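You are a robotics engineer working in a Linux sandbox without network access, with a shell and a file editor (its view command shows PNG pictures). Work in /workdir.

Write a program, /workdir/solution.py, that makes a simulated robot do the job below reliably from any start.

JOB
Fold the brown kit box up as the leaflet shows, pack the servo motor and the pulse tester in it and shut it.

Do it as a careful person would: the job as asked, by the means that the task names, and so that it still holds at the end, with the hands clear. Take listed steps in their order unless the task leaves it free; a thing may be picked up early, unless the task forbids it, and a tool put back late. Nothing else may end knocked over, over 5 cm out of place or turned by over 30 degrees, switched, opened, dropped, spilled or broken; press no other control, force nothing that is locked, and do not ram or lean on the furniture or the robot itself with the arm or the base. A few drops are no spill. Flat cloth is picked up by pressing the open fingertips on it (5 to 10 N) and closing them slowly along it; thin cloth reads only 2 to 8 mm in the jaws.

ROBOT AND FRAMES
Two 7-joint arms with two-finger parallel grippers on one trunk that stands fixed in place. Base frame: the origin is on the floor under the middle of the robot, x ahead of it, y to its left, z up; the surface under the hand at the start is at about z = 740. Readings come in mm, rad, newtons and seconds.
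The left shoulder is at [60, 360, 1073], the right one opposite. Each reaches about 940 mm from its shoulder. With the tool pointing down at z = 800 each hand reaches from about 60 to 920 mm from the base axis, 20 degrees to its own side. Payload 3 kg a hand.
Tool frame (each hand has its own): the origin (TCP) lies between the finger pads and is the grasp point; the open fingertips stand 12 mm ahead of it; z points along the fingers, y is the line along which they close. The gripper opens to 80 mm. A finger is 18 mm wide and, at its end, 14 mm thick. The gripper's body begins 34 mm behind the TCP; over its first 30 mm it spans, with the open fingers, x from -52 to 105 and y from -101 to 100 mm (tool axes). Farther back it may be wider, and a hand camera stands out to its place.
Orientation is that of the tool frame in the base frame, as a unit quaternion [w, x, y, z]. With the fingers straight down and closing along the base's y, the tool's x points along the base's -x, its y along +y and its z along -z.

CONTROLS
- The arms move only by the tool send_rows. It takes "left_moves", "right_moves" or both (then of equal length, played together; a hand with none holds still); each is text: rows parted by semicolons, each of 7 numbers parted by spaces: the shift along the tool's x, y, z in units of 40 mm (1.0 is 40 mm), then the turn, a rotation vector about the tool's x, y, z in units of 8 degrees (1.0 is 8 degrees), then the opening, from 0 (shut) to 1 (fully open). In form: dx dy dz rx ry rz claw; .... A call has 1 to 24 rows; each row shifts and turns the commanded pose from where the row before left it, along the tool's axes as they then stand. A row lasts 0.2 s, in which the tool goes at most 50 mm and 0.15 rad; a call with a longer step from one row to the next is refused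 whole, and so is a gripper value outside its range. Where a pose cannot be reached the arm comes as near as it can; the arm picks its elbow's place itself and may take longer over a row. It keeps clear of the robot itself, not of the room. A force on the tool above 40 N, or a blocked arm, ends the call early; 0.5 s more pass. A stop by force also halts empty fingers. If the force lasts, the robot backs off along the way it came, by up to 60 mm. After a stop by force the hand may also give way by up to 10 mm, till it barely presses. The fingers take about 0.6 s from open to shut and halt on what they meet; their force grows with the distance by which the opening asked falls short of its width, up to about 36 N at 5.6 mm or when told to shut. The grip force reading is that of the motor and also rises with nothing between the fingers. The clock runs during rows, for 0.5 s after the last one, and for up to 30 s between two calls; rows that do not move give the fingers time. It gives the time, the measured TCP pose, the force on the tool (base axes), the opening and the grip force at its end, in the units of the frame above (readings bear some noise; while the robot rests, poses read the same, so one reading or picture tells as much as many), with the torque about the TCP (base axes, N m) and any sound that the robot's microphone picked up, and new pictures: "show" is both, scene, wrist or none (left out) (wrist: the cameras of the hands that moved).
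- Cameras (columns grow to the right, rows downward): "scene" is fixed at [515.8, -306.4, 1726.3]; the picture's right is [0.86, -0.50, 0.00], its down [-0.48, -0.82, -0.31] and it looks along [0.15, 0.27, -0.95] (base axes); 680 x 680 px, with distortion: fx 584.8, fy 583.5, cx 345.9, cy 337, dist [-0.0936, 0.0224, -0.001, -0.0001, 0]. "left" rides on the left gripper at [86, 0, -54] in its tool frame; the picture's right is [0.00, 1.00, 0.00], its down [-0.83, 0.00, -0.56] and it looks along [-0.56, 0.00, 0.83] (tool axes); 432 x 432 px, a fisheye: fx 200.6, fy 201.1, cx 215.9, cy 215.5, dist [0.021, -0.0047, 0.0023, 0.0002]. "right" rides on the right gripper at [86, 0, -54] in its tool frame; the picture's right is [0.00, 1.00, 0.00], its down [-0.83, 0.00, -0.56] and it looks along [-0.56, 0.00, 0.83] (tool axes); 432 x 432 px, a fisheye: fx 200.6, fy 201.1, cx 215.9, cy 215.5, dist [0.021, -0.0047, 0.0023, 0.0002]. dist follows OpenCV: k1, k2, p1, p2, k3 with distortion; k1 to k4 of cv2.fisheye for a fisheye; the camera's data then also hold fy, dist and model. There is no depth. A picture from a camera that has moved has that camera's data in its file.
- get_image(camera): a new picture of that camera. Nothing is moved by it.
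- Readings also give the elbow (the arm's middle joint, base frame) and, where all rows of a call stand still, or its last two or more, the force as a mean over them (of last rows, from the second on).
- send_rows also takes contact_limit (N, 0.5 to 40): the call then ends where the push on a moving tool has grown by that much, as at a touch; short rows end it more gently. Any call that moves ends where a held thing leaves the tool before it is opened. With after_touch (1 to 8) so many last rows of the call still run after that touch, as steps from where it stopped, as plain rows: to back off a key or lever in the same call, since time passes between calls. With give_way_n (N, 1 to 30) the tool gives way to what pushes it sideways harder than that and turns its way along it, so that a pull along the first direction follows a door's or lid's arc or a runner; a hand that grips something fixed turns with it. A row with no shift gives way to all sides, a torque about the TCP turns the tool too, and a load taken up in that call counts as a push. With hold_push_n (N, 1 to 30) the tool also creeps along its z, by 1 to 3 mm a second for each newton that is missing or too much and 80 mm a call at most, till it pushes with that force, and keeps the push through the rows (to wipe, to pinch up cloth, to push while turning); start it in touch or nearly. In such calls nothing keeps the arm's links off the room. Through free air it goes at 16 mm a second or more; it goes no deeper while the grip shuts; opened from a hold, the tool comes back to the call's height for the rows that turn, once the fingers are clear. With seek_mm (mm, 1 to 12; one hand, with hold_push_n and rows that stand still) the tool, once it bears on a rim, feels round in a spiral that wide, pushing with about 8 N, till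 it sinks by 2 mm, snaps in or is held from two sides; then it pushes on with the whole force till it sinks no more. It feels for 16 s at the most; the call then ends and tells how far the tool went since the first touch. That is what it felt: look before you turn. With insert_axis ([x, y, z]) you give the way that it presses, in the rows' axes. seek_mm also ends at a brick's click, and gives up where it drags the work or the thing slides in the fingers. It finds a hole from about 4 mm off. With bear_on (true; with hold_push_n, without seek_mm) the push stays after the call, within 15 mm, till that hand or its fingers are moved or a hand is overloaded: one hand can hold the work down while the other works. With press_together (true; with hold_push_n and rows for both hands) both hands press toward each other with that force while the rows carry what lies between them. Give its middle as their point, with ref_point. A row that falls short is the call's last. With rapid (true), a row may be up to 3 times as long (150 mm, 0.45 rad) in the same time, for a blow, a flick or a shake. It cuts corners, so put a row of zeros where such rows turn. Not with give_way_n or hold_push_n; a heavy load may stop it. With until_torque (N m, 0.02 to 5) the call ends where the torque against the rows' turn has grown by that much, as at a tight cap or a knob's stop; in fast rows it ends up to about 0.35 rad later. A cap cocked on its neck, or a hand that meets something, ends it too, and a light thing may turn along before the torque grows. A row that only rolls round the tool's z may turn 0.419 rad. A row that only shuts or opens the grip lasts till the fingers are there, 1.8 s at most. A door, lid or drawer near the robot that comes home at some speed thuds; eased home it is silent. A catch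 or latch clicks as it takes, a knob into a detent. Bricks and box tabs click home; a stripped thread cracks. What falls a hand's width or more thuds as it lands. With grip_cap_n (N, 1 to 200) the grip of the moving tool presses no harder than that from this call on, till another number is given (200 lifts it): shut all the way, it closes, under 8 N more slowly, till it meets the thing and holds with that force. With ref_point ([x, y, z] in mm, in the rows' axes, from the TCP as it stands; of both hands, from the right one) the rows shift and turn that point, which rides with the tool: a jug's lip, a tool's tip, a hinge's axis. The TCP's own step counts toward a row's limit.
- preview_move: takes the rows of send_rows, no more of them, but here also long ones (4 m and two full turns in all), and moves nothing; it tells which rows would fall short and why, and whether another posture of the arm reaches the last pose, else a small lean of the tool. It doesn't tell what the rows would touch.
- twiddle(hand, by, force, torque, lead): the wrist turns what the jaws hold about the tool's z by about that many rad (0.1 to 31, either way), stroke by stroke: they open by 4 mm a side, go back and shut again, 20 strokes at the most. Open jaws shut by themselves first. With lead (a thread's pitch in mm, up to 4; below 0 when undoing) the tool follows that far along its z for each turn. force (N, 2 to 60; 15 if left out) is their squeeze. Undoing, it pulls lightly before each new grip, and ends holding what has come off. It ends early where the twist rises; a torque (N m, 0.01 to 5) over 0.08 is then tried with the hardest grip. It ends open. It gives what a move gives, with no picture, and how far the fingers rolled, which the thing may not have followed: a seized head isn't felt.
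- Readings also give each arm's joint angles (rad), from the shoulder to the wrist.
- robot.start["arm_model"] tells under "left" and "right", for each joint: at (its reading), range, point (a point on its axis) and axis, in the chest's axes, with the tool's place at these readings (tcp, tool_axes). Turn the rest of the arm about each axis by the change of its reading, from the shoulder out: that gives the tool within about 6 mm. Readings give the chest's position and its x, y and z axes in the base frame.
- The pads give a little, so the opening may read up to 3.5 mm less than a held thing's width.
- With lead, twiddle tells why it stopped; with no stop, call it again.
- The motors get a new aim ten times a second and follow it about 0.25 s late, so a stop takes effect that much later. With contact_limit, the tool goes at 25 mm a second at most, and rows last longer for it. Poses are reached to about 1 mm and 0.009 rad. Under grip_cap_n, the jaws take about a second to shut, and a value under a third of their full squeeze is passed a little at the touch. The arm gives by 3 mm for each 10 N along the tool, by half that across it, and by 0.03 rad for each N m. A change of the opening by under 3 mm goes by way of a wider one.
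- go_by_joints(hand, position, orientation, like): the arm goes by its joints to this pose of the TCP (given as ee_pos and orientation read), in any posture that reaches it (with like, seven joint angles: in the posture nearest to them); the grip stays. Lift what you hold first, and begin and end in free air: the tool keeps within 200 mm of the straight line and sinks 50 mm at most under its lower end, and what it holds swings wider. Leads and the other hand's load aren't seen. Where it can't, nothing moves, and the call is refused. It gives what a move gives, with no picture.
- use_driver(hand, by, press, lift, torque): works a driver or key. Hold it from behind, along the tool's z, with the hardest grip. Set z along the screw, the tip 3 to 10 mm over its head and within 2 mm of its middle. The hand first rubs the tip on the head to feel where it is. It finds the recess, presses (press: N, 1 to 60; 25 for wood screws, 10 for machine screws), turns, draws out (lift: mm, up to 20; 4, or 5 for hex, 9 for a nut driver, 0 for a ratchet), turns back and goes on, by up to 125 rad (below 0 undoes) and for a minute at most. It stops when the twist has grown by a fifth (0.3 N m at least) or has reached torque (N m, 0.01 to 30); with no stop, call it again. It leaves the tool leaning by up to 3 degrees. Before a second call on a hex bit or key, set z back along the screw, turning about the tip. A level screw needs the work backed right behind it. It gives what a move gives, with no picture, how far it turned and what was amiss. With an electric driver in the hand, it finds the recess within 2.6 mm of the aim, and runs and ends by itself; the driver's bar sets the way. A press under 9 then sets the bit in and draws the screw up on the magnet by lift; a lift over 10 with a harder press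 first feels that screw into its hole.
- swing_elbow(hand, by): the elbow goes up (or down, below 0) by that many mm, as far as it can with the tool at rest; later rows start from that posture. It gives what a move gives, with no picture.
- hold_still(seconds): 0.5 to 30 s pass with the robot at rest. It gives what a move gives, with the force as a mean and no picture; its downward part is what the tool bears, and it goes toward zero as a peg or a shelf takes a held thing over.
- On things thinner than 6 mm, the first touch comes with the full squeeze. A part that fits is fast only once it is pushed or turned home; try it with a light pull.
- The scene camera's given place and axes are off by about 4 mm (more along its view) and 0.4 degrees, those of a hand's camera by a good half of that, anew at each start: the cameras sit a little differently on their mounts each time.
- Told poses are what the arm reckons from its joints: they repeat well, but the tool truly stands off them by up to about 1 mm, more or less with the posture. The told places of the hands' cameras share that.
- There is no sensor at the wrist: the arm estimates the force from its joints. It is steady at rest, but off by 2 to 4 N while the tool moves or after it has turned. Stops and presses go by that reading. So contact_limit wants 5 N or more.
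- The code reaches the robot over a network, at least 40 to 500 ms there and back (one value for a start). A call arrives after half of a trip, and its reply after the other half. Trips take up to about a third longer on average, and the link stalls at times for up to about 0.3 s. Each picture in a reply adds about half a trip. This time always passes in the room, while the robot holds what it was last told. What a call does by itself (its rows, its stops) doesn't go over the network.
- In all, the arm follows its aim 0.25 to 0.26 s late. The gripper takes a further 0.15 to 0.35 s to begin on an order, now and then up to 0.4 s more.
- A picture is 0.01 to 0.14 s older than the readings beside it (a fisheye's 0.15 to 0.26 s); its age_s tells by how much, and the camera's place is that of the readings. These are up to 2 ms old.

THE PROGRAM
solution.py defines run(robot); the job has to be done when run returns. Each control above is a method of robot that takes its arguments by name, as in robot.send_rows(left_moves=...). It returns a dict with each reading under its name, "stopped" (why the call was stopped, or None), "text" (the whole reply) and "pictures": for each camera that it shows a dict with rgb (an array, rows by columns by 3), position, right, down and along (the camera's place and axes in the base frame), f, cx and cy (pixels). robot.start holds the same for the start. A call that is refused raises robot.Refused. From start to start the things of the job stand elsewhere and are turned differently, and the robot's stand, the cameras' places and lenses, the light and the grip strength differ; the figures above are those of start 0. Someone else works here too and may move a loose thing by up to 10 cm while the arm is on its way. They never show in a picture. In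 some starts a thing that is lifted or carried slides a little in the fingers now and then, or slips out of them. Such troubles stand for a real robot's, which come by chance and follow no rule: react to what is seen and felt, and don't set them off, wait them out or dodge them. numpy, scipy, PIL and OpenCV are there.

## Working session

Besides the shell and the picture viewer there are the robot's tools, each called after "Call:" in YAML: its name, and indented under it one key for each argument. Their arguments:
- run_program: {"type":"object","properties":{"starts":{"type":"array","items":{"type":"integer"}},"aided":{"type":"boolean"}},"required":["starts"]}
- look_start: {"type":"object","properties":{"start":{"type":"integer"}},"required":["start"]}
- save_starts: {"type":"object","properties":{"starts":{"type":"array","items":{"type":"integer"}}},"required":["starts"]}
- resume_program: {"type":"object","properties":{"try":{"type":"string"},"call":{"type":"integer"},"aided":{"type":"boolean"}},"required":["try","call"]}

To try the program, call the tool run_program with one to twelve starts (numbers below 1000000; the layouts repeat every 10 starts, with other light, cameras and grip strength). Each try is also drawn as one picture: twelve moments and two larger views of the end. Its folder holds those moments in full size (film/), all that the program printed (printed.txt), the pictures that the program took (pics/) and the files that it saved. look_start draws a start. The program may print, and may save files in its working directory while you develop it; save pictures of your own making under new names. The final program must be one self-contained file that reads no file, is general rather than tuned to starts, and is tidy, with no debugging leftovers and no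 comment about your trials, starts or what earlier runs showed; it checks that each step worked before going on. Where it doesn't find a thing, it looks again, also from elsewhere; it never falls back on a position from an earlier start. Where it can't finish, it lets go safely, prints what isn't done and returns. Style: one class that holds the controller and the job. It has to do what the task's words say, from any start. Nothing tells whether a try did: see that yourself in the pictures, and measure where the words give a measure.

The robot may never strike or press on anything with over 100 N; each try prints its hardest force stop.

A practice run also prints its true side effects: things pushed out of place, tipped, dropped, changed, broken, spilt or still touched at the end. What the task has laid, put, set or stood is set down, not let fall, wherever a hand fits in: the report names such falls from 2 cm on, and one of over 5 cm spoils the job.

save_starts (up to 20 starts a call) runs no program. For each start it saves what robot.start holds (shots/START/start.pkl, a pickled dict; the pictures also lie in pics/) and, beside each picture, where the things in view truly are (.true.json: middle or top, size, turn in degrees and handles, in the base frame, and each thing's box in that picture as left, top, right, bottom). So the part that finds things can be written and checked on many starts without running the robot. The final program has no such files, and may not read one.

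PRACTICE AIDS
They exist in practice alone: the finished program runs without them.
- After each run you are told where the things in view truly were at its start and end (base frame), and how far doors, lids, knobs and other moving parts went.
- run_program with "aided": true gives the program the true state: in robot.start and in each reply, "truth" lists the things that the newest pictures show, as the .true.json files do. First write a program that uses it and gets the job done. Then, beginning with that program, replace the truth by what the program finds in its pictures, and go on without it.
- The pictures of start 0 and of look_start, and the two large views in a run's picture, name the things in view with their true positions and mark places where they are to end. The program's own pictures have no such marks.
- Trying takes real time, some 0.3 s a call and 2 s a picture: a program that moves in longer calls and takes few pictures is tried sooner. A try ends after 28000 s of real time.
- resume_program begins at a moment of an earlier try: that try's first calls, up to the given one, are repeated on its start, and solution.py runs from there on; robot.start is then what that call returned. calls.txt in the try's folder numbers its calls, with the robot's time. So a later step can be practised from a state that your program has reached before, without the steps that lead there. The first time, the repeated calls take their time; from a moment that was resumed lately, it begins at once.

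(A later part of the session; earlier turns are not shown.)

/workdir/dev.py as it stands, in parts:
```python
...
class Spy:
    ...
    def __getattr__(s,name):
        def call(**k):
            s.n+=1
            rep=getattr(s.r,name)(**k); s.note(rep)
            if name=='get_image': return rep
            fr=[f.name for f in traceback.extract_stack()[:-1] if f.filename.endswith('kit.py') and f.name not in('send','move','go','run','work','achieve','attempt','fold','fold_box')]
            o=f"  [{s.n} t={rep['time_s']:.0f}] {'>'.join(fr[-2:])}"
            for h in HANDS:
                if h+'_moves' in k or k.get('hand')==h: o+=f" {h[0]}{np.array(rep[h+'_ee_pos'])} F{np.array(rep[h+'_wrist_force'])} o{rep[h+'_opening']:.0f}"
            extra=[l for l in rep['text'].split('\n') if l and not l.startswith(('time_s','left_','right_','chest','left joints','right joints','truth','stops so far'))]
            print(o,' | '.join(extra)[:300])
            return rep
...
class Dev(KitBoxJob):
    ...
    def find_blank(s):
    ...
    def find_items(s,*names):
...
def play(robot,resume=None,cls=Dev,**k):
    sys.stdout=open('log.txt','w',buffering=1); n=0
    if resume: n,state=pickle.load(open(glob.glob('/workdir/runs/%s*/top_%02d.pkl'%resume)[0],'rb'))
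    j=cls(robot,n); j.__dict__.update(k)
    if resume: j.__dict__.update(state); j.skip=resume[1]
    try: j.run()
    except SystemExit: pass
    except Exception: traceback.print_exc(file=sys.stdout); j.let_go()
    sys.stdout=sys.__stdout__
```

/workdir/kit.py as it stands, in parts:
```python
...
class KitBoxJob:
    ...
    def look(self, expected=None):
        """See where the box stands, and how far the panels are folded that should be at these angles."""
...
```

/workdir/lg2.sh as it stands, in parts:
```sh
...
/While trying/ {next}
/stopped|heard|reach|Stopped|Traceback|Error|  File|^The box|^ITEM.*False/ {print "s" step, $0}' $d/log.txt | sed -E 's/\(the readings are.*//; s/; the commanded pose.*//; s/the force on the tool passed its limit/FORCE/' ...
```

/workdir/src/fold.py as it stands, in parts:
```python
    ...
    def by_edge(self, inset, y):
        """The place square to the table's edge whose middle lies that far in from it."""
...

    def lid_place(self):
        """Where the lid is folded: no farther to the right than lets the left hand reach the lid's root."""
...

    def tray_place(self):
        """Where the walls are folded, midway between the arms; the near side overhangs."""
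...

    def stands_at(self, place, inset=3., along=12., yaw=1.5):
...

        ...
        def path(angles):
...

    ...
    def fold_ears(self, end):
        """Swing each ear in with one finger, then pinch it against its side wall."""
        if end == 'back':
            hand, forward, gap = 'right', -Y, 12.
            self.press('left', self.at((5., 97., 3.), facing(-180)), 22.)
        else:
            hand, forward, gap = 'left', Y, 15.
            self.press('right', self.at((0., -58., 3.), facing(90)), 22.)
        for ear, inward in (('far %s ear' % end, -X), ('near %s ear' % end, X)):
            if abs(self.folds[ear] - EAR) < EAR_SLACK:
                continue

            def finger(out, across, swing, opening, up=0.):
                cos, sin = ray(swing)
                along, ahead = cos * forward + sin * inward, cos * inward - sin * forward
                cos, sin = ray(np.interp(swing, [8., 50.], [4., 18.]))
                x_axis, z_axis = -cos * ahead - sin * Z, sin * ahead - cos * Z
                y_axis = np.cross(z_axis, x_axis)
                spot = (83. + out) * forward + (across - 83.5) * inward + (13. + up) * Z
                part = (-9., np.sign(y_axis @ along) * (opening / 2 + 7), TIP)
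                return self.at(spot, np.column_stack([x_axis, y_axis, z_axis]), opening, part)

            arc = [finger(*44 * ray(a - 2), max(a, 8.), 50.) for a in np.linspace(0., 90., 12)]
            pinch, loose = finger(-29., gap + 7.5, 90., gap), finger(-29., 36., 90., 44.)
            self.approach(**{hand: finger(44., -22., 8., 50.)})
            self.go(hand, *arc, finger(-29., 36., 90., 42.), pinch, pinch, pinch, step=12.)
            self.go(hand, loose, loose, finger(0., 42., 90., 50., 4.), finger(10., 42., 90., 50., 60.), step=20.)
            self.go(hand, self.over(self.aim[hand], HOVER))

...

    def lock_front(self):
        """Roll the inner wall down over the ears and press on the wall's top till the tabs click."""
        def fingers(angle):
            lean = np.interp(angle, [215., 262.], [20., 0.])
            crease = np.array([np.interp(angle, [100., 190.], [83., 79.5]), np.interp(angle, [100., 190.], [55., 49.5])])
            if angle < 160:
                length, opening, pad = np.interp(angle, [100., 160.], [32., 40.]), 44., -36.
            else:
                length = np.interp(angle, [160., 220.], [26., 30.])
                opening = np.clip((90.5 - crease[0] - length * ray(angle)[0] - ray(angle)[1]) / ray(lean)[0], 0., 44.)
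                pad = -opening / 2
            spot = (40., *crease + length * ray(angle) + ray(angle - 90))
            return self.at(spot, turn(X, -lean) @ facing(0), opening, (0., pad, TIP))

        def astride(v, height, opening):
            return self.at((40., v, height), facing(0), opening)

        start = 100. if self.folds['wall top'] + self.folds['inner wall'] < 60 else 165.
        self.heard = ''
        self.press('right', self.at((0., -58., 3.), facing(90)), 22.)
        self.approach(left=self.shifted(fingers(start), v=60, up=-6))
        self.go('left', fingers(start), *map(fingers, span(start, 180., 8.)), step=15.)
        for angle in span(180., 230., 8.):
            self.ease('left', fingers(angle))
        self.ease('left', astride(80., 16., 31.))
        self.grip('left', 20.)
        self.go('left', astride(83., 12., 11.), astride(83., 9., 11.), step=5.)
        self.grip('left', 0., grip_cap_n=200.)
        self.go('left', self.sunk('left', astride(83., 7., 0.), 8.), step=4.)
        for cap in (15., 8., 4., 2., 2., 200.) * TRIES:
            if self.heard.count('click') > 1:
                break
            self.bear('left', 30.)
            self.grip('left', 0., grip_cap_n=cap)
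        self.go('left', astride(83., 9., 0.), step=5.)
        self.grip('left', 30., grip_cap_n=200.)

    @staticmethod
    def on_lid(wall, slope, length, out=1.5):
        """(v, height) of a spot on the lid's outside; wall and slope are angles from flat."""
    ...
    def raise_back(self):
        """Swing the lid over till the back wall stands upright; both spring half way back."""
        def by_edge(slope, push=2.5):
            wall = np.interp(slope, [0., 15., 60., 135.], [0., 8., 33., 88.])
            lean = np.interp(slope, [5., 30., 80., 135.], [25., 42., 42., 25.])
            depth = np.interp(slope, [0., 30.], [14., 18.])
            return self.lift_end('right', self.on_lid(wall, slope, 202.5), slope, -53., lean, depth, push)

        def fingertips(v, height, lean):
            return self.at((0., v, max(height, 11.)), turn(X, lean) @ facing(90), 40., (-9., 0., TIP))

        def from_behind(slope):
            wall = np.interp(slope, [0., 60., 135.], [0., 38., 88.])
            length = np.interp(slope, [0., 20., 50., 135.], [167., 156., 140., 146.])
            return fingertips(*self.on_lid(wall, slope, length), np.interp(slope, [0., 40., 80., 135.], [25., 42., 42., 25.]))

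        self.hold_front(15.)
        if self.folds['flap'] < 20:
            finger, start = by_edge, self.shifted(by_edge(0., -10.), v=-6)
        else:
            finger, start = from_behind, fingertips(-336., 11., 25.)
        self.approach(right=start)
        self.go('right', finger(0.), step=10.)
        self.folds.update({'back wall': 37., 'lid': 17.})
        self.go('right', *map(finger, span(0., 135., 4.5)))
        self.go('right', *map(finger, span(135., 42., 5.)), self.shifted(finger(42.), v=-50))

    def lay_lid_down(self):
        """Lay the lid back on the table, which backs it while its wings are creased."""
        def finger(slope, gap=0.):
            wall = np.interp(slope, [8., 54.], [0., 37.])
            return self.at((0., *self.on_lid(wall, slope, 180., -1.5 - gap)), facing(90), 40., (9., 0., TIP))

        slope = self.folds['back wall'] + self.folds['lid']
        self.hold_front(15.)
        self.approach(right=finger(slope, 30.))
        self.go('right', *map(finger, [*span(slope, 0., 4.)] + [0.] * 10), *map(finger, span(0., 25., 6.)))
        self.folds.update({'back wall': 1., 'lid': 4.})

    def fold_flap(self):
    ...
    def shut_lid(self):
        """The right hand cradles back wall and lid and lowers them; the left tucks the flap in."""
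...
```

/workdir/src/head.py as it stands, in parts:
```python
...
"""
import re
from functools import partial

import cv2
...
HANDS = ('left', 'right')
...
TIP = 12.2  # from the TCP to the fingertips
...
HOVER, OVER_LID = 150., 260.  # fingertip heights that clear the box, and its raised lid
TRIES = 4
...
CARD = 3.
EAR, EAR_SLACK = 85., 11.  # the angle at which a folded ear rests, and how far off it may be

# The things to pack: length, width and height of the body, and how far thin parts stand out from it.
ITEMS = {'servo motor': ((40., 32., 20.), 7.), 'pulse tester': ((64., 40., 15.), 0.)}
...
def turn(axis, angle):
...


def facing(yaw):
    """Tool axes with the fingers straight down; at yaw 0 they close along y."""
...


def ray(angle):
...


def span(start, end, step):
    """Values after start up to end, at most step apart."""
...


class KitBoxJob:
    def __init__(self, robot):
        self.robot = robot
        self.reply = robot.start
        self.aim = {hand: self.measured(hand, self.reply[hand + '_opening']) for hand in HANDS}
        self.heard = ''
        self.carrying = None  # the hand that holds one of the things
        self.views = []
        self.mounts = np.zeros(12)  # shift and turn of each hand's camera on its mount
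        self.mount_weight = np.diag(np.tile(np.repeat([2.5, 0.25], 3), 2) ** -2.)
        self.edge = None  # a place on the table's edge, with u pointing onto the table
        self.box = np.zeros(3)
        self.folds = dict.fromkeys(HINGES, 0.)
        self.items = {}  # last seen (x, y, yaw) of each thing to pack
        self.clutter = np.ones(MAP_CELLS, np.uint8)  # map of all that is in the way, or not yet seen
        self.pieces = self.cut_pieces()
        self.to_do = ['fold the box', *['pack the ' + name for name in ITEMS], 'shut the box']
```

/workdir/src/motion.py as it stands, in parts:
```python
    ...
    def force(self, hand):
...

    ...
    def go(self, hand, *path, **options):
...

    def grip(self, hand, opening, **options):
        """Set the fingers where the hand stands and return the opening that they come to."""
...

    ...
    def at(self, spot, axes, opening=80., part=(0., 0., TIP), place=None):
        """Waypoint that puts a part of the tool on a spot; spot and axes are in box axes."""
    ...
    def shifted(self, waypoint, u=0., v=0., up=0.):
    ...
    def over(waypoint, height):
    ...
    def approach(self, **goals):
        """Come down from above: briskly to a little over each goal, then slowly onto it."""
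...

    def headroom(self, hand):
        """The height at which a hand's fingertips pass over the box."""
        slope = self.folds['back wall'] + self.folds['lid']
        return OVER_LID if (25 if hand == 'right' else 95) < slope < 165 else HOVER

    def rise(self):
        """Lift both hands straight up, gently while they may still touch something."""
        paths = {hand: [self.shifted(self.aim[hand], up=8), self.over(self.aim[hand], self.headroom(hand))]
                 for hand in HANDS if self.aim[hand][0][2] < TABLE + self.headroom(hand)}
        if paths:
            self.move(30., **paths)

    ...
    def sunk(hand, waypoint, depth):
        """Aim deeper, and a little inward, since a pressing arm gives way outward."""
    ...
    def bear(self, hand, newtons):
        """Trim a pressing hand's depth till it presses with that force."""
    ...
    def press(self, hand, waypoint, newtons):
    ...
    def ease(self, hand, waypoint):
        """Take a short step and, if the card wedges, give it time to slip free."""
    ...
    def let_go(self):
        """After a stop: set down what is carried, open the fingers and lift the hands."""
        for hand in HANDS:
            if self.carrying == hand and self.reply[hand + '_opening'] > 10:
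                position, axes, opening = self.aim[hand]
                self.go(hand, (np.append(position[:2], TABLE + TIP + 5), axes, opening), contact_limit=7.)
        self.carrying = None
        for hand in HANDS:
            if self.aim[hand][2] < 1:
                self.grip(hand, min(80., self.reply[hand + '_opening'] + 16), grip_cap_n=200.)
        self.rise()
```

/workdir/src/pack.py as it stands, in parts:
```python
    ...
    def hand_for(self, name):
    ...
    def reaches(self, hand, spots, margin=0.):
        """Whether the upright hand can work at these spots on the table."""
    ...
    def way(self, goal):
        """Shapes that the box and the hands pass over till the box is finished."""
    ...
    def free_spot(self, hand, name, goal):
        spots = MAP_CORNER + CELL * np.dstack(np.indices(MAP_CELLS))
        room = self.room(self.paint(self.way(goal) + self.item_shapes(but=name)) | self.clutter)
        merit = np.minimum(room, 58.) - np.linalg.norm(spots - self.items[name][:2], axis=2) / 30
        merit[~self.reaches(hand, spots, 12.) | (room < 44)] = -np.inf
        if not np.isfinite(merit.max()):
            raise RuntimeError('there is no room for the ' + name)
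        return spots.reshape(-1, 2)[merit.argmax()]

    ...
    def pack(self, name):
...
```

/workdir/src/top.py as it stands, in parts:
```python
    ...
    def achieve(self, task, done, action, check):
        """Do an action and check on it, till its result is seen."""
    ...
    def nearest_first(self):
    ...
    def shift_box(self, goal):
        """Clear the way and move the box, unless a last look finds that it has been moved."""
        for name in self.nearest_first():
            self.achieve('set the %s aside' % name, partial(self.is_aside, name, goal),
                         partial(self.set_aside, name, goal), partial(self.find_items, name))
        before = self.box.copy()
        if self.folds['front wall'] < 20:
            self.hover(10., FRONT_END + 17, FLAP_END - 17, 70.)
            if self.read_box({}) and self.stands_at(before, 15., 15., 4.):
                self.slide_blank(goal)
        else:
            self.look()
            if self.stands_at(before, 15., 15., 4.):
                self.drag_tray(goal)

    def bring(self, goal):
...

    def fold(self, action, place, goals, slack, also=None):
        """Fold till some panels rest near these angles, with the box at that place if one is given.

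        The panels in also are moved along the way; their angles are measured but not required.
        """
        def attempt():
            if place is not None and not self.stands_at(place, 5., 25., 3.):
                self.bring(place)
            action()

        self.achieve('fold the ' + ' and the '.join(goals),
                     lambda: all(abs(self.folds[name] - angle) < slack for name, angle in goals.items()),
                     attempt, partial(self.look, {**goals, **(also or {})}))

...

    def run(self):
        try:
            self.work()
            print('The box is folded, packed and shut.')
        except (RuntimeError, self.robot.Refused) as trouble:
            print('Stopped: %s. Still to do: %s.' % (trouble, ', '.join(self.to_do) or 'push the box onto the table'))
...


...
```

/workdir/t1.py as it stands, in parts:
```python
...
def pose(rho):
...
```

View /workdir/runs/038_start2/film.png

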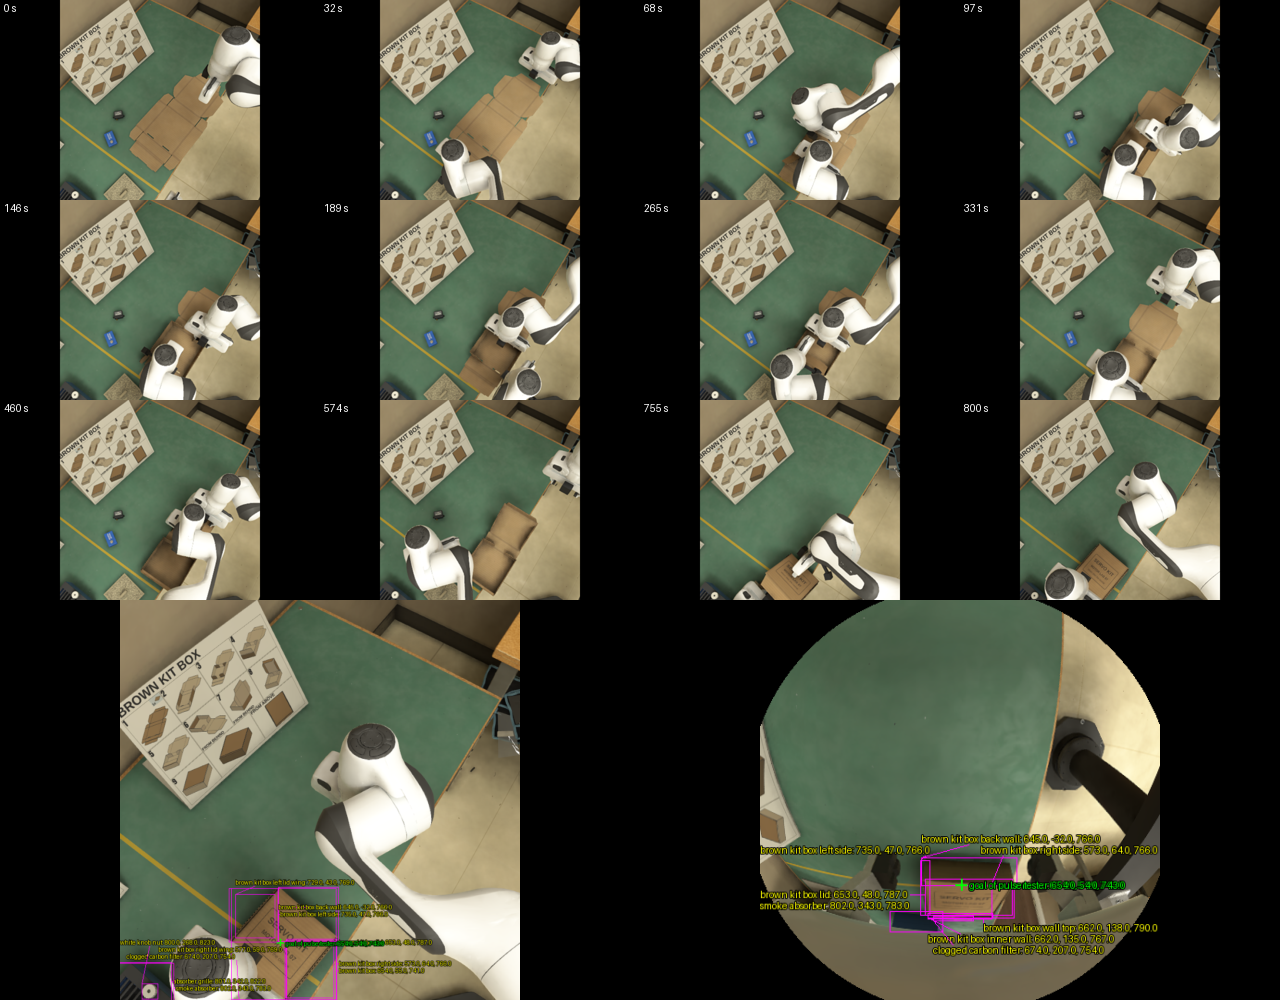

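```bash
cd /workdir; sed -n '/step 12 /,/step 15 /p' runs/038_start2/log.txt | sed -E 's/\(the readings are.*//; s/; the commanded pose.*//; s/the force on the tool passed its limit/FORCE/' | grep -av 'hover\|survey\|snap' | cut -c1-150 | tail -52; for s in 0 3 8; do grep -a 'shut_lid ' runs/038_start$s/log.txt | cut -c1-130 | head -9; echo; done
```

```text
  [263 t=575] pick_up>take_hold l[754.7  55.8 788.2] F[-1.9 -2.   2.1] o66 
  [264 t=577] pick_up>take_hold l[754.3  55.8 760. ] F[-0.4  1.2 -0.4] o66 
  [265 t=579] take_hold>grip l[754.3  55.7 760.3] F[-0.7  1.4 -0.2] o39 
  [266 t=582] pack>set_down l[572.9  -9.1 785.9] F[ 2.3  0.4 -1.8] o39 
  [267 t=584] pack>set_down l[573.4  -9.5 763.3] F[-0.7  0.2  1. ] o39 stopped in row 5 (left hand): the force on the tool changed by as much as was a
  [268 t=586] release>grip l[573.4  -9.5 763.3] F[-0.2  0.5  0.8] o55 
  [269 t=588] fly>rise l[573.   -8.8 902.2] F[-0.8 -0.6 -0.8] o55 
BOX [573.2 -37.5  -0.2] fs=90 ns=88 ffe=86 nfe=85 fbe=84 nbe=85 fw=89 wt=65 iw=90 bw=35 lid=17 flap=46 fwing=97 nwing=97 cpu 0.4
ERR [ 1.2 -1.5 -0.2] ffe:-4 nfe:-5 wt:-12 iw:-12 
ITEM pulse tester True [573.5 -14.9  88. ] truth [573.  -8.  90.] tilt 0
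=== step 14 at call 272: pack the servo motor
  [273 t=596] park>fly l[ 480.5  396.4 1012.1] F[-0.6 -0.4  0.5] o80 
  [274 t=599] look_closely>fly r[ 808.6 -138.9  857.5] F[1.6 0.6 0.4] o80 
ITEM servo motor True [ 898.9 -101.    45. ] truth [893. -98.  45.] tilt 0
  [276 t=602] fly>rise r[ 808.2 -139.  1012.7] F[ 1.2 -0.6  1.1] o80 
  [277 t=608] draw_near>fly r[ 823.3 -135.5 1012.4] F[-0.5 -2.   0.5] o80 
  [278 t=610] draw_near>fly r[ 823.8 -134.6  851.2] F[-0.4 -1.2  0.7] o80 
  [279 t=611] draw_near>take_hold r[ 881.4 -116.2  790. ] F[-0.8  0.7 -0.3] o80 
  [280 t=613] draw_near>take_hold r[ 881.4 -117.8  761.7] F[ 0.4 -2.5  2.1] o80 
  [281 t=616] take_hold>grip r[ 881.2 -117.5  761.6] F[ 0.2 -2.1  1.3] o34 
  [282 t=618] pick_up>draw_near r[ 765.6 -152.7  763.1] F[ 2.5 -2.  -0.5] o34 
  [283 t=620] release>grip r[ 766.2 -152.6  763. ] F[ 2.  -1.1 -0.1] o50 
  [284 t=622] draw_near>grip r[ 766.2 -152.6  763. ] F[ 2.1 -1.5  0. ] o80 
  [285 t=624] fly>rise r[ 767.1 -152.6 1012.6] F[ 0.6 -3.   1. ] o80 
  [286 t=630] look_closely>fly r[ 760.3 -161.  1011.9] F[ 1.6 -2.2 -0.3] o80 
  [287 t=631] look_closely>fly r[ 759.7 -160.5  858. ] F[2.1 0.7 2.5] o80 
ITEM servo motor True [ 783.5 -133.8   46. ] truth [ 777. -134.   45.] tilt 0
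  [289 t=634] pack>pick_up r[ 783.2 -134.3  857.1] F[ 3.1 -0.1  0.6] o66 
  [290 t=635] pick_up>take_hold r[ 783.5 -134.   788. ] F[ 0.3 -1.1  1.2] o66 
  [291 t=637] pick_up>take_hold r[ 783.1 -133.5  759.7] F[2.4 0.1 1. ] o66 
  [292 t=640] take_hold>grip r[ 783.1 -133.3  759.5] F[ 1.9 -0.4  1.3] o0 
While trying to pack the servo motor: the servo motor is not between the fingers
  [293 t=642] let_go>grip r[ 783.1 -133.3  759.5] F[ 2.1 -0.1  1.4] o16 
  [294 t=644] let_go>rise r[ 783.5 -134.1 1011.6] F[ 0.5  0.9 -0.4] o16 
BOX [574.3 -39.4  -5.8] fs=89 ns=88 ffe=86 nfe=85 fbe=83 nbe=85 fw=88 wt=65 iw=90 bw=34 lid=16 flap=46 fwing=98 nwing=97 cpu 0.4
ERR [ 0.3 -0.4 -0.8] ffe:-4 nfe:-5 wt:-12 iw:-12 bw:+12? lid:+7? 
ITEM servo motor True [ 716.9 -186.    53. ] truth [ 715. -185.   45.] tilt 0
  [298 t=655] park>fly l[ 479.8  396.  1012.2] F[-0.2 -0.4 -0.2] o80 
  [299 t=658] look_closely>fly r[ 696.4 -214.1  856.9] F[1.1 2.2 0. ] o80 
ITEM servo motor True [ 718.9 -185.8   46. ] truth [ 715. -185.   45.] tilt 0
  [301 t=660] pack>pick_up r[ 719.1 -185.8  856.4] F[0.2 0.5 1.4] o66 
  [302 t=661] pick_up>take_hold r[ 719.2 -185.5  787. ] F[0.  1.1 1.3] o66 
  [303 t=663] pick_up>take_hold r[ 719.7 -186.   758.8] F[ 0.2 -0.5  0.2] o66 
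  [304 t=665] take_hold>grip r[ 719.7 -186.   758.9] F[ 0.2 -0.9  0.1] o42 
  [305 t=669] pack>set_down r[571.1 -77.4 784.6] F[-0.2 -1.8 -1.9] o42 
  [306 t=671] pack>set_down r[571.5 -77.7 761.8] F[-0.1 -0.9  0.8] o42 stopped in row 5 (right hand): the force on the tool changed by as much as was 
  [307 t=672] release>grip r[571.5 -77.7 761.8] F[ 0.3 -1.   0.4] o58 
  [308 t=675] fly>rise r[ 571.   -77.3 1012.1] F[-1.3 -2.   0.6] o58 
BOX [574.4 -39.9  -5.3] fs=89 ns=88 ffe=86 nfe=85 fbe=83 nbe=85 fw=88 wt=65 iw=90 bw=33 lid=16 flap=46 fwing=99 nwing=97 cpu 0.4
ERR [ 0.4 -0.9 -0.3] ffe:-4 nfe:-5 wt:-12 iw:-12 bw:+11? lid:+6? fwing:+4 
ITEM servo motor True [573.3 -89.1  82. ] truth [571. -82.  81.] tilt 0
=== step 15 at call 311: fold the back wall and the lid
  [323 t=832] shut_lid r[ 571.4 -350.9  803.3] F[-2.1  1.4  0.3] o80 
  [324 t=837] shut_lid r[ 573.2 -111.5  812. ] F[-0.4 -0.4  0.5] o80 
  [325 t=839] shut_lid l[572.4 114.1 832.4] F[ 2.4 -2.   0.4] o50 
  [326 t=841] shut_lid r[ 573.1 -101.4  805.4] F[ 2.2 -1.1  1.6] o80 
  [327 t=844] shut_lid l[573.1  47.6 831.6] F[1.8 3.  3.2] o50 
  [328 t=846] shut_lid l[573.5  50.8 809.4] F[1.9 1.2 1.4] o50 r[573.4 -95.9 800.7] F[-3.4 -2.9  2.8] o80 
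  [329 t=848] shut_lid l[573.  104.3 845.5] F[ 1.9 -1.7  0.3] o50 
  [330 t=850] shut_lid r[573.3 -90.2 793.7] F[-2.7  0.8  3.4] o80 
  [331 t=854] shut_lid r[ 571.5 -310.   913.8] F[-1.9  1.1  0.4] o80 

  [261 t=674] shut_lid r[ 563.7 -350.5  804. ] F[ 4.5 -2.2 -1.3] o80 
  [262 t=679] shut_lid r[ 572.5 -111.5  813.1] F[ 3.8 -5.1 -2.3] o80 
  [263 t=681] shut_lid l[579.6 114.4 832.5] F[-1.8 -1.2  0.1] o50 
  [264 t=683] shut_lid r[ 573.  -101.   805.8] F[ 5.2 -1.7 -1.4] o80 
  [265 t=686] shut_lid l[578.6  48.7 832.3] F[-1.5  2.2  1.4] o50 
  [266 t=688] shut_lid l[578.5  51.8 810.1] F[-1.8 -1.5  0.6] o50 r[573.3 -95.3 801.3] F[ 4.7 -3.6  0.7] o80 
  [267 t=690] shut_lid l[580.6 105.3 845.7] F[-1.5 -1.9 -0.1] o50 
  [268 t=692] shut_lid r[573.1 -90.7 793.5] F[ 6.5 -1.3  1.9] o80 
  [269 t=696] shut_lid r[ 565.4 -309.2  913.5] F[ 4.8 -1.  -2.1] o80 

  [312 t=681] shut_lid r[ 569.1 -351.7  803.3] F[-2.2 -0.5 -2. ] o80 
  [313 t=686] shut_lid r[ 571.8 -112.8  812.5] F[-1.1  0.5 -1.5] o80 
  [314 t=687] shut_lid l[573.  112.8 832.4] F[-0.4 -1.7 -0.3] o50 
  [315 t=689] shut_lid r[ 572. -102.  806.] F[-0.9  0.2 -0.8] o80 
  [316 t=692] shut_lid l[573.9  46.7 832.2] F[-0.2  4.   2. ] o50 
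  [317 t=693] shut_lid l[574.4  50.3 809.2] F[-0.2  4.4 -0.4] o50 r[572.9 -97.  801.3] F[-2.7 -5.6  1.8] o80 
  [318 t=695] shut_lid l[574.6 104.1 845.4] F[-1.1 -0.2 -0.6] o50 
  [319 t=697] shut_lid r[572.2 -91.5 793.5] F[-2.2 -2.3  0.9] o80 
  [320 t=700] shut_lid r[ 569.9 -311.3  913.3] F[-1.3  0.7 -2.9] o80 
```

```bash
cd /workdir; ls v | head -40; python3 - <<'EOF'
import cv2,glob
im=cv2.imread('/workdir/runs/038_start2/film/00_0s.png'); print(im.shape)
c=im[10:350,0:330]; cv2.imwrite('/workdir/v/s.png',cv2.resize(c,None,fx=3,fy=3,interpolation=cv2.INTER_CUBIC))
EOF
```

```text
all.png
leaf2.png
leaf9.png
rect.png
s.png
w.png
(400, 640, 3)
```

View /workdir/v/leaf2.png

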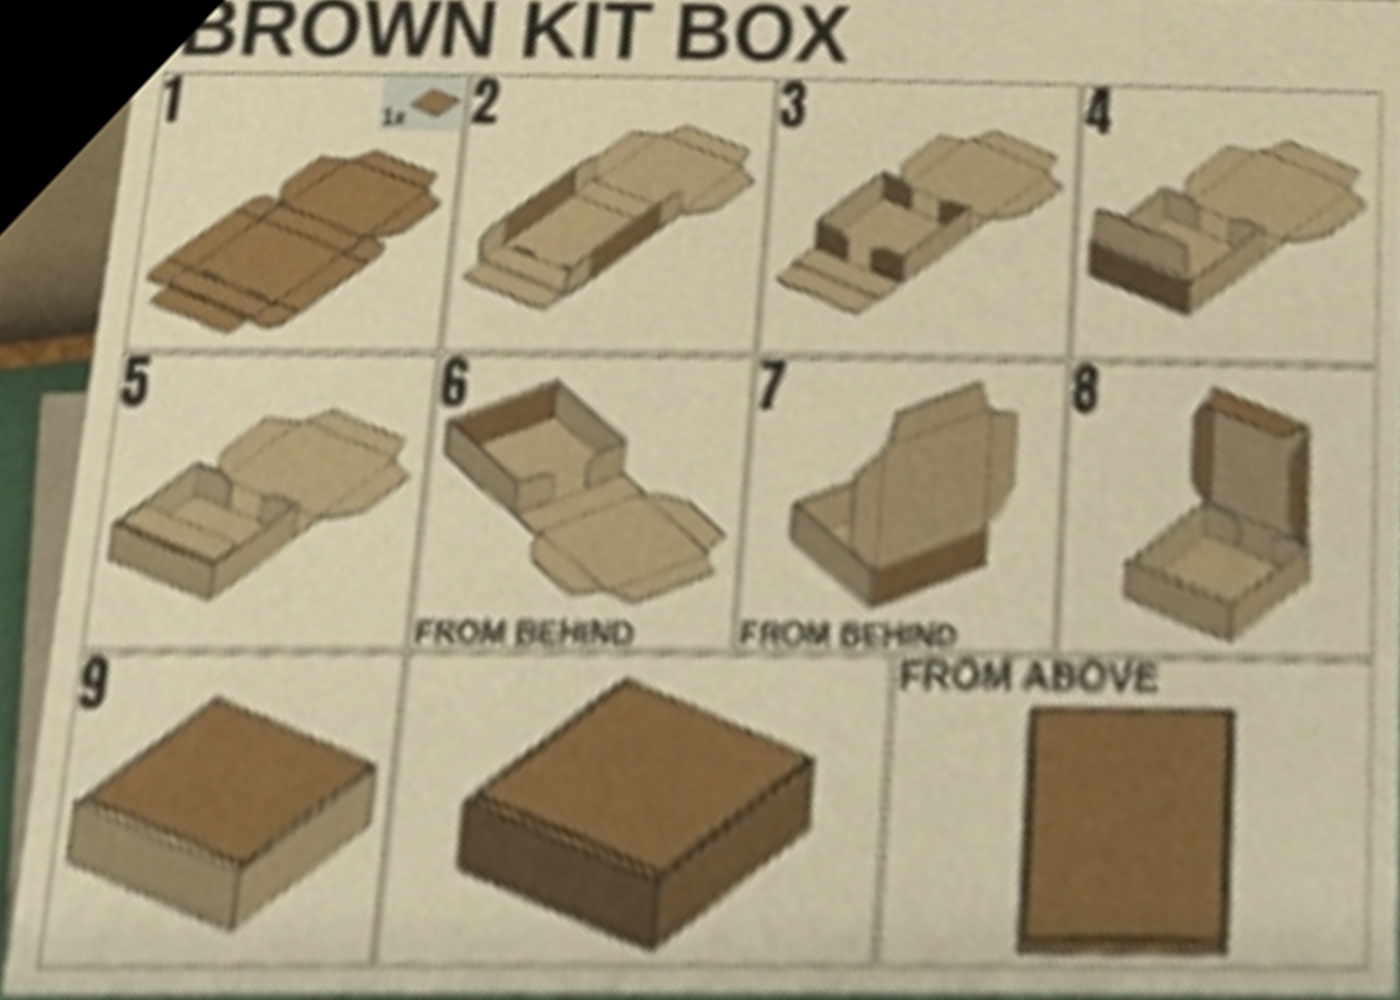

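```bash
cd /workdir; python3 - <<'EOF'
p='src/fold.py'; s=open(p).read()
a=s.index("    def lock_front(self):"); b=s.index("    @staticmethod\n    def on_lid")
s=s[:a]+'''    def lock_front(self):
        """Roll the inner wall down over the ears and press on the wall's top till the tabs click."""
        def fingers(angle):
            """The inner finger holds the inner wall at that angle while the outer one backs the front wall."""
            lean = np.interp(angle, [215., 262.], [20., 0.])
            crease = np.array([np.interp(angle, [100., 190.], [83., 79.5]), np.interp(angle, [100., 190.], [55., 49.5])])
            length = np.interp(angle, [100., 159., 160., 220.], [32., 40., 26., 30.])
            v, height = crease + length * ray(angle) + ray(angle - 90)
            opening = 41. if angle < 212 else (90.5 - v) / ray(lean)[0]
            pad = -opening / 2 - (14. if angle < 160 else 0.)
            return self.at((40., v, height), turn(X, -lean) @ facing(0), opening, (0., pad, TIP))

        def astride(height):
            return self.at((40., 83., height), facing(0), 0.)

        start = 100. if self.folds['wall top'] + self.folds['inner wall'] < 60 else 165.
        self.heard = ''
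        self.press('right', self.at((0., -62., 3.), facing(90)), 22.)
        self.approach(left=self.shifted(fingers(start), v=60, up=-6))
        self.go('left', fingers(start), *map(fingers, span(start, 180., 8.)), step=15.)
        for angle in (187., 194., 201., 208., 218., 230., 243., 255., 266.):
            self.ease('left', fingers(angle))
        self.grip('left', 0., grip_cap_n=200.)
        self.grip('left', 0., grip_cap_n=5.)
        self.go('left', astride(10.), self.sunk('left', astride(7.), 4.), step=2.5)
        for newtons, cap in [(20., 8.), (24., 4.)] + [(28., 2.), (28., 10.), (28., 5.), (28., 3.)] * TRIES:
            if self.heard.count('click') > 1:
                break
            self.bear('left', newtons)
            self.grip('left', 0., grip_cap_n=cap)
        self.go('left', astride(9.), step=5.)
        self.grip('left', 30., grip_cap_n=200.)

'''+s[b:]
s=s.replace("if abs(self.folds[ear] - EAR) < EAR_SLACK:","if self.folds[ear] > EAR_FOLDED:")
s=s.replace("self.folds.update({'back wall': 37., 'lid': 17.})","self.folds.update(LID_UP)")
s=s.replace("        self.folds.update({'back wall': 1., 'lid': 4.})\n","        self.folds.update(LID_DOWN)\n")
s=s.replace("        slope = self.folds['back wall'] + self.folds['lid']\n","        slope = self.slope()\n")
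open(p,'w').write(s)

p='src/head.py'; s=open(p).read()
s=s.replace("EAR, EAR_SLACK = 85., 11.  # the angle at which a folded ear rests, and how far off it may be\n",
"""EAR_FOLDED = 74.
LID_UP, LID_DOWN = {'back wall': 37., 'lid': 17.}, {'back wall': 1., 'lid': 4.}  # where the creases come to rest
""")
s=s.replace("import re\n","import re\nfrom contextlib import suppress\n")
open(p,'w').write(s)

p='src/motion.py'; s=open(p).read()
s=s.replace('''    def headroom(self, hand):
        """The height at which a hand's fingertips pass over the box."""
        slope = self.folds['back wall'] + self.folds['lid']
        return OVER_LID if (25 if hand == 'right' else 95) < slope < 165 else HOVER
''','''    def slope(self):
        """The lid's angle from lying open on the table."""
        return self.folds['back wall'] + self.folds['lid']

    def headroom(self, hand):
        """The height at which a hand's fingertips pass over the box."""
        return OVER_LID if (25 if hand == 'right' else 95) < self.slope() < 165 else HOVER
''')
a=s.index("        self.carrying = None\n        for hand in HANDS:")
s=s[:a]+'''        self.carrying = None
        for hand in sorted(HANDS, key=lambda hand: self.force(hand)[2]):
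            opening = self.reply[hand + '_opening']
            if opening < 70:
                self.grip(hand, np.clip(opening + 16, 45., 80.), grip_cap_n=200.)
            self.rise([hand])
'''
s=s.replace('''    def rise(self):
        """Lift both hands straight up, gently while they may still touch something."""
        paths = {hand: [self.shifted(self.aim[hand], up=8), self.over(self.aim[hand], self.headroom(hand))]
                 for hand in HANDS if''','''    def rise(self, hands=HANDS):
        """Lift the hands straight up, gently while they may still touch something."""
        paths = {hand: [self.shifted(self.aim[hand], up=8), self.over(self.aim[hand], self.headroom(hand))]
                 for hand in hands if''')
s=s.replace('''"""After a stop: set down what is carried, open the fingers and lift the hands."""''','''"""After a stop: set down what is carried, open the fingers and lift the hands, the pressing one last."""''')
open(p,'w').write(s)

p='src/pack.py'; s=open(p).read()
s=s.replace("""        merit[~self.reaches""","""        merit += 12. * self.reaches('left', spots, 12.)
        merit[~self.reaches""")
s=s.replace("""        self.look()
        if not self.see_item""","""        self.look(LID_UP)
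        if not self.see_item""")
open(p,'w').write(s)

p='src/top.py'; s=open(p).read()
a=s.index("    def fold(self"); b=s.index("    def run(self):")
s=s[:a]+'''    def hand_over(self):
        """Put what only the right hand reaches near the left one, since the raised lid will be in its way."""
        self.find_items(*ITEMS)
        for name in ITEMS:
            with suppress(RuntimeError):
                self.achieve('hand the %s over' % name, lambda: self.hand_for(name) == 'left',
                             partial(self.set_aside, name, self.lid_place()), partial(self.find_items, name))

    def fold(self, task, action, place, expected, done):
        """Do a step with the box at that place, if one is given, and measure the creases that it moves."""
        def attempt():
            if place is not None and not self.stands_at(place, 5., 25., 3.):
                self.bring(place)
            action()

        self.achieve(task, done, attempt, partial(self.look, expected))

    def raise_lid(self, place):
        self.fold('raise the back wall', self.raise_back, place, LID_UP, lambda: self.slope() > 48)

    def fold_tray(self):
        place = self.tray_place()
        for side in ('far', 'near'):
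            self.fold('fold the %s side' % side, partial(self.fold_side, side), place,
                      {side + ' side': 80., side + ' front ear': -10., side + ' back ear': -10.},
                      lambda: self.folds[side + ' side'] > 68)
        for end in ('back', 'front'):
            ears = ['%s %s ear' % (side, end) for side in ('far', 'near')]
            self.fold('fold the %s ears' % end, partial(self.fold_ears, end), place, dict.fromkeys(ears, 85.),
                      lambda: all(self.folds[ear] > EAR_FOLDED for ear in ears))
        self.fold('raise the front wall', self.raise_front, place,
                  {'front wall': 49., 'wall top': 27., 'inner wall': 1.}, lambda: self.folds['front wall'] > 35)
        self.fold('lock the front wall', self.lock_front, None,
                  {'front wall': 90., 'wall top': 79., 'inner wall': 100., 'far side': 89., 'near side': 89.},
                  lambda: self.folds['front wall'] > 81)

    def fold_lid(self):
        place = self.lid_place()
        self.raise_lid(place)
        self.fold('lay the lid down', self.lay_lid_down, place, LID_DOWN, lambda: self.slope() < 15)
        for side in ('far', 'near'):
            self.fold('fold the %s wing' % side, partial(self.fold_wing, side), place, {side + ' wing': 97.},
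                      lambda: self.folds[side + ' wing'] > 87)
        self.fold('fold the flap', self.fold_flap, place, {'flap': 49.}, lambda: self.folds['flap'] > 35)
        self.raise_lid(place)

    def shut(self):
        self.raise_lid(None)
        self.shut_lid()

    def work(self):
        self.find_blank()
        self.fold_tray()
        self.hand_over()
        self.fold_lid()
        self.to_do.remove('fold the box')
        self.find_items(*ITEMS)
        for name in self.nearest_first():
            self.achieve('pack the ' + name, partial(self.is_packed, name), partial(self.pack, name),
                         partial(self.look_for, name))
            self.to_do.remove('pack the ' + name)
        self.fold('shut the box', self.shut, None, {'back wall': 88., 'lid': 92., 'flap': 86.}, lambda: self.slope() > 174)
        self.to_do.remove('shut the box')
        goal = self.by_edge(108., self.box[1])
        self.achieve('push the box onto the table', partial(self.stands_at, goal, 20., 60., 20.),
                     partial(self.push_onto_table, goal), self.look)

'''+s[b:]
open(p,'w').write(s)
p='dev.py'; s=open(p).read()
s=s.replace("if resume: j.__dict__.update(state); j.skip=resume[1]","if resume: j.__dict__.update(state); j.skip=k.get('skip',resume[1])")
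s=s.replace("'attempt','fold','fold_box')","'attempt','fold','fold_tray','fold_lid','raise_lid')")
s=s.replace("""            extra=[""","""            if name=='hold_still': o+=f" F{np.array(rep['left_wrist_force'])}"
            if 'grip_cap_n' in k: o+=' cap%.0f'%k['grip_cap_n']
            extra=[""")
s=s.replace("('time_s','left_'","('Held','time_s','left_'")
open(p,'w').write(s)
EOF
src/build.sh; cat > solution.py <<'EOF'
import sys; sys.path.insert(0,'/workdir')
import dev
def run(robot): dev.play(robot,resume=('038_start0',6),stop_after=6,use_truth=False)
EOF
cat > st.sh <<'EOF'
#!/bin/bash
# st.sh RUN START STEP [filter-out]
sed -n "/step $3 /,/step $(($3+1)) /p" /workdir/runs/$1_start$2/log.txt | sed -E 's/\(the readings are.*//; s/; the commanded pose.*//; s/the force on the tool passed its limit/FORCE/; s/stopped in row/row/; s/the force on the tool changed by as much.*/TOUCH/; s/ hand\)/)/' | grep -av "hover\|snap\|survey\|${4:-zzzz}" | cut -c1-150
EOF
chmod +x st.sh; grep -a 'step 6' runs/038_start*/log.txt
```

```text
runs/038_start0/log.txt:=== step 6 at call 97: fold the front wall
runs/038_start2/log.txt:=== step 6 at call 100: fold the front wall
runs/038_start3/log.txt:=== step 6 at call 99: fold the front wall
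runs/038_start8/log.txt:=== step 6 at call 100: fold the front wall
```

Call:
resume_program:
  try: "038_start0"
  call: 97
  aided: true

```text
start 0: the program ran to its end; ended at 342 s after 37 calls; force stops 0; side effects: none; picture: runs/039_start0/film.png
truly, at the start (base frame, mm): brown kit box middle [680.0, -113.0, 741.0], turned 177.0 degrees; servo motor middle [675.0, 140.0, 750.0], turned 103.0 degrees; brown kit box inside top [680.0, -115.0, 743.0], turned 177.0 degrees; pulse tester middle [881.0, 118.0, 750.0], turned -160.0 degrees; brown kit box right back ear middle [569.0, -218.0, 741.0], turned to 0.0 degrees (shut 90.0, open 0.0); brown kit box right lid wing middle [574.0, -328.0, 741.0], turned to 0.0 degrees (shut 90.0, open 0.0); brown kit box lid middle [670.0, -329.0, 741.0], turned to 0.0 degrees (shut 90.0, open 0.0); brown kit box back wall middle [675.0, -224.0, 741.0], turned to -0.0 degrees (shut 90.0, open 0.0); brown kit box right side middle [574.0, -108.0, 741.0], turned to 0.0 degrees (shut 90.0, open 0.0); brown kit box lid flap middle [666.0, -430.0, 741.0], turned to 0.0 degrees (shut 90.0, open 0.0); brown kit box left lid wing middle [765.0, -336.0, 741.0], turned to 0.0 degrees (shut 90.0, open 0.0); brown kit box left back ear middle [780.0, -228.0, 741.0], turned to 0.0 degrees (shut 90.0, open 0.0); clogged carbon filter middle [660.0, 310.0, 754.0], turned -99.0 degrees; brown kit box right front ear middle [579.0, 4.0, 741.0], turned to -0.0 degrees (shut 90.0, open 0.0); brown kit box left side middle [785.0, -118.0, 741.0], turned to 0.0 degrees (shut 90.0, open 0.0); brown kit box front wall middle [685.0, -2.0, 741.0], turned to -0.0 degrees (shut 90.0, open 0.0)
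truly, at the end (base frame, mm): brown kit box middle [578.0, -125.0, 741.0], turned 180.0 degrees; servo motor middle [675.0, 140.0, 750.0], turned 103.0 degrees; brown kit box inside top [578.0, -126.0, 743.0], turned 180.0 degrees; pulse tester middle [881.0, 118.0, 750.0], turned -160.0 degrees; brown kit box left back ear middle [633.0, -210.0, 766.0], turned to 85.6 degrees (shut 90.0, open 0.0); brown kit box right back ear middle [523.0, -210.0, 766.0], turned to 84.7 degrees (shut 90.0, open 0.0); brown kit box back wall middle [578.0, -235.0, 742.0], turned to 0.0 degrees (shut 90.0, open 0.0); brown kit box wall top middle [578.0, -41.0, 790.0], turned to 80.5 degrees (shut 90.0, open 0.0); brown kit box left side middle [660.0, -125.0, 766.0], turned to 88.8 degrees (shut 90.0, open 0.0); brown kit box lid middle [578.0, -341.0, 742.0], turned to -0.0 degrees (shut 90.0, open 0.0); brown kit box left lid wing middle [674.0, -344.0, 742.0], turned to 0.0 degrees (shut 90.0, open 0.0); brown kit box front wall middle [578.0, -38.0, 766.0], turned to 89.5 degrees (shut 90.0, open 0.0); brown kit box inner wall middle [578.0, -45.0, 767.0], turned to 98.5 degrees (shut 90.0, open 0.0); brown kit box right side middle [496.0, -125.0, 766.0], turned to 88.8 degrees (shut 90.0, open 0.0); brown kit box right front ear middle [525.0, -41.0, 766.0], turned to 89.6 degrees (shut 90.0, open 0.0); brown kit box right lid wing middle [482.0, -344.0, 742.0], turned to -0.0 degrees (shut 90.0, open 0.0)
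truly, parts that move: brown kit box right back ear turns from 90 (shut) to 0 (open) degrees: 0 at the start, -28.5 to 162.2 on the way, 84.7 at the end; brown kit box right lid wing turns from 90 (shut) to 0 (open) degrees: 0 at the start, 0 to 0 on the way, -0 at the end; brown kit box lid turns from 90 (shut) to 0 (open) degrees: 0 at the start, -0.8 to 0.1 on the way, -0 at the end; brown kit box back wall turns from 90 (shut) to 0 (open) degrees: -0 at the start, -1.8 to 0.4 on the way, 0 at the end; brown kit box right side turns from 90 (shut) to 0 (open) degrees: 0 at the start, 0 to 147.2 on the way, 88.8 at the end; brown kit box lid flap turns from 90 (shut) to 0 (open) degrees: 0 at the start, 0 to 0 on the way, 0 at the end; brown kit box left lid wing turns from 90 (shut) to 0 (open) degrees: 0 at the start, 0 to 0 on the way, 0 at the end; brown kit box left back ear turns from 90 (shut) to 0 (open) degrees: 0 at the start, -27.9 to 162.9 on the way, 85.6 at the end
```

```bash
cd /workdir; ./st.sh 039 0 6 'approach\|press'
```

```text
=== step 6 at call 97: lock the front wall
  [104 t=282] lock_front l[621.7 -47.1 799.4] F[1.2 3.  9.2] o40 
  [105 t=283] lock_front>ease l[622.  -48.1 797.5] F[-0.9  4.1 12.4] o40 
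  [106 t=286] lock_front>ease F[1.6 1.5 8.4] 
  [107 t=287] lock_front>ease l[621.9 -48.3 793.1] F[ 1.2  1.2 11.8] o41 
  [108 t=289] lock_front>ease F[ 2.6 -1.6  8.5] 
  [109 t=292] lock_front>ease F[ 2.6 -2.2  7.6] 
  [110 t=293] lock_front>ease l[621.1 -49.6 788. ] F[ 1.8 -1.7  8.3] o41 
  [111 t=295] lock_front>ease l[619.8 -49.  782.6] F[ 0.5 -4.   5.9] o41 
  [112 t=296] lock_front>ease l[620.5 -48.4 779.9] F[-0.9 -1.3  8.4] o35 
  [113 t=297] lock_front>ease l[620.4 -47.9 776.7] F[-1.5 -2.7  4.9] o32 
  [114 t=299] lock_front>ease l[620.9 -45.9 774.3] F[-1.5 -3.8  3.4] o25 
  [115 t=301] lock_front>ease l[620.4 -43.  773.9] F[-0.1 -4.2  1.8] o20 row 1 (left): the held thing left the tool
  [116 t=302] lock_front>ease l[620.9 -42.9 773.4] F[ 0.1 -2.7  5. ] o20 
  [117 t=304] lock_front>ease l[620.5 -41.3 771.7] F[ 0.6 -5.2  3. ] o14 
  [118 t=306] lock_front>grip l[620.7 -40.6 771.5] F[ 0.9 -4.4  3.7] o9 cap200 
  [119 t=307] lock_front>grip l[620.7 -40.7 771.5] F[ 1.6 -3.6  3.7] o9 cap5 
  [120 t=310] lock_front l[621.1 -40.5 760.1] F[ 0.2 -0.8 13.5] o9 
  [121 t=311] lock_front>bear l[621.1 -40.5 760. ] F[ 1.5 -1.  17.7] o9 
  [122 t=312] lock_front>grip l[621.1 -40.6 759.9] F[ 1.4 -1.  17.5] o9 cap8 
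  [123 t=313] lock_front>bear l[621.2 -40.6 759.7] F[ 2.4 -2.  21.3] o9 
  [124 t=315] lock_front>grip l[621.1 -40.6 759.6] F[ 2.2 -1.7 20.9] o9 cap4 
  [125 t=316] lock_front>bear l[620.9 -40.7 759. ] F[ 3.5 -2.4 25.7] o10 
  [126 t=318] lock_front>grip l[620.8 -40.7 757.6] F[ 4.8 -3.6 23.6] o10 cap2 heard: click, click
  [127 t=320] lock_front l[619.8 -41.2 759.3] F[ 1.2 -3.6 -1.1] o10 
  [128 t=322] lock_front>grip l[620.3 -41.5 759.8] F[ 1.3 -3.7 -0.6] o30 cap200 
  [129 t=324] fly>rise l[620.7 -41.2 900.9] F[-0.1 -3.3 -1.4] o30 r[ 578.5 -185.8  901.7] F[ 0.5 -2.7  0.4] o80 
BOX [ 578.2 -125.6   -0.2] fs=89 ns=86 ffe=82 nfe=85 fbe=84 nbe=85 fw=89 wt=61 iw=96 cpu 4.2
ERR [ 0.2 -0.6 -0.2] ffe:-7 nfe:-5 wt:-20 
ITEM servo motor True [680.5 140.6 103. ] truth [675. 140. 103.] tilt 0
ITEM pulse tester True [883.1 116.6  20. ] truth [ 881.  118. -160.] tilt 0
```

```bash
cd /workdir; cat > solution.py <<'EOF'
import sys; sys.path.insert(0,'/workdir')
import dev
def run(robot): dev.play(robot,use_truth=False)
EOF
```

```text
(no output)
```

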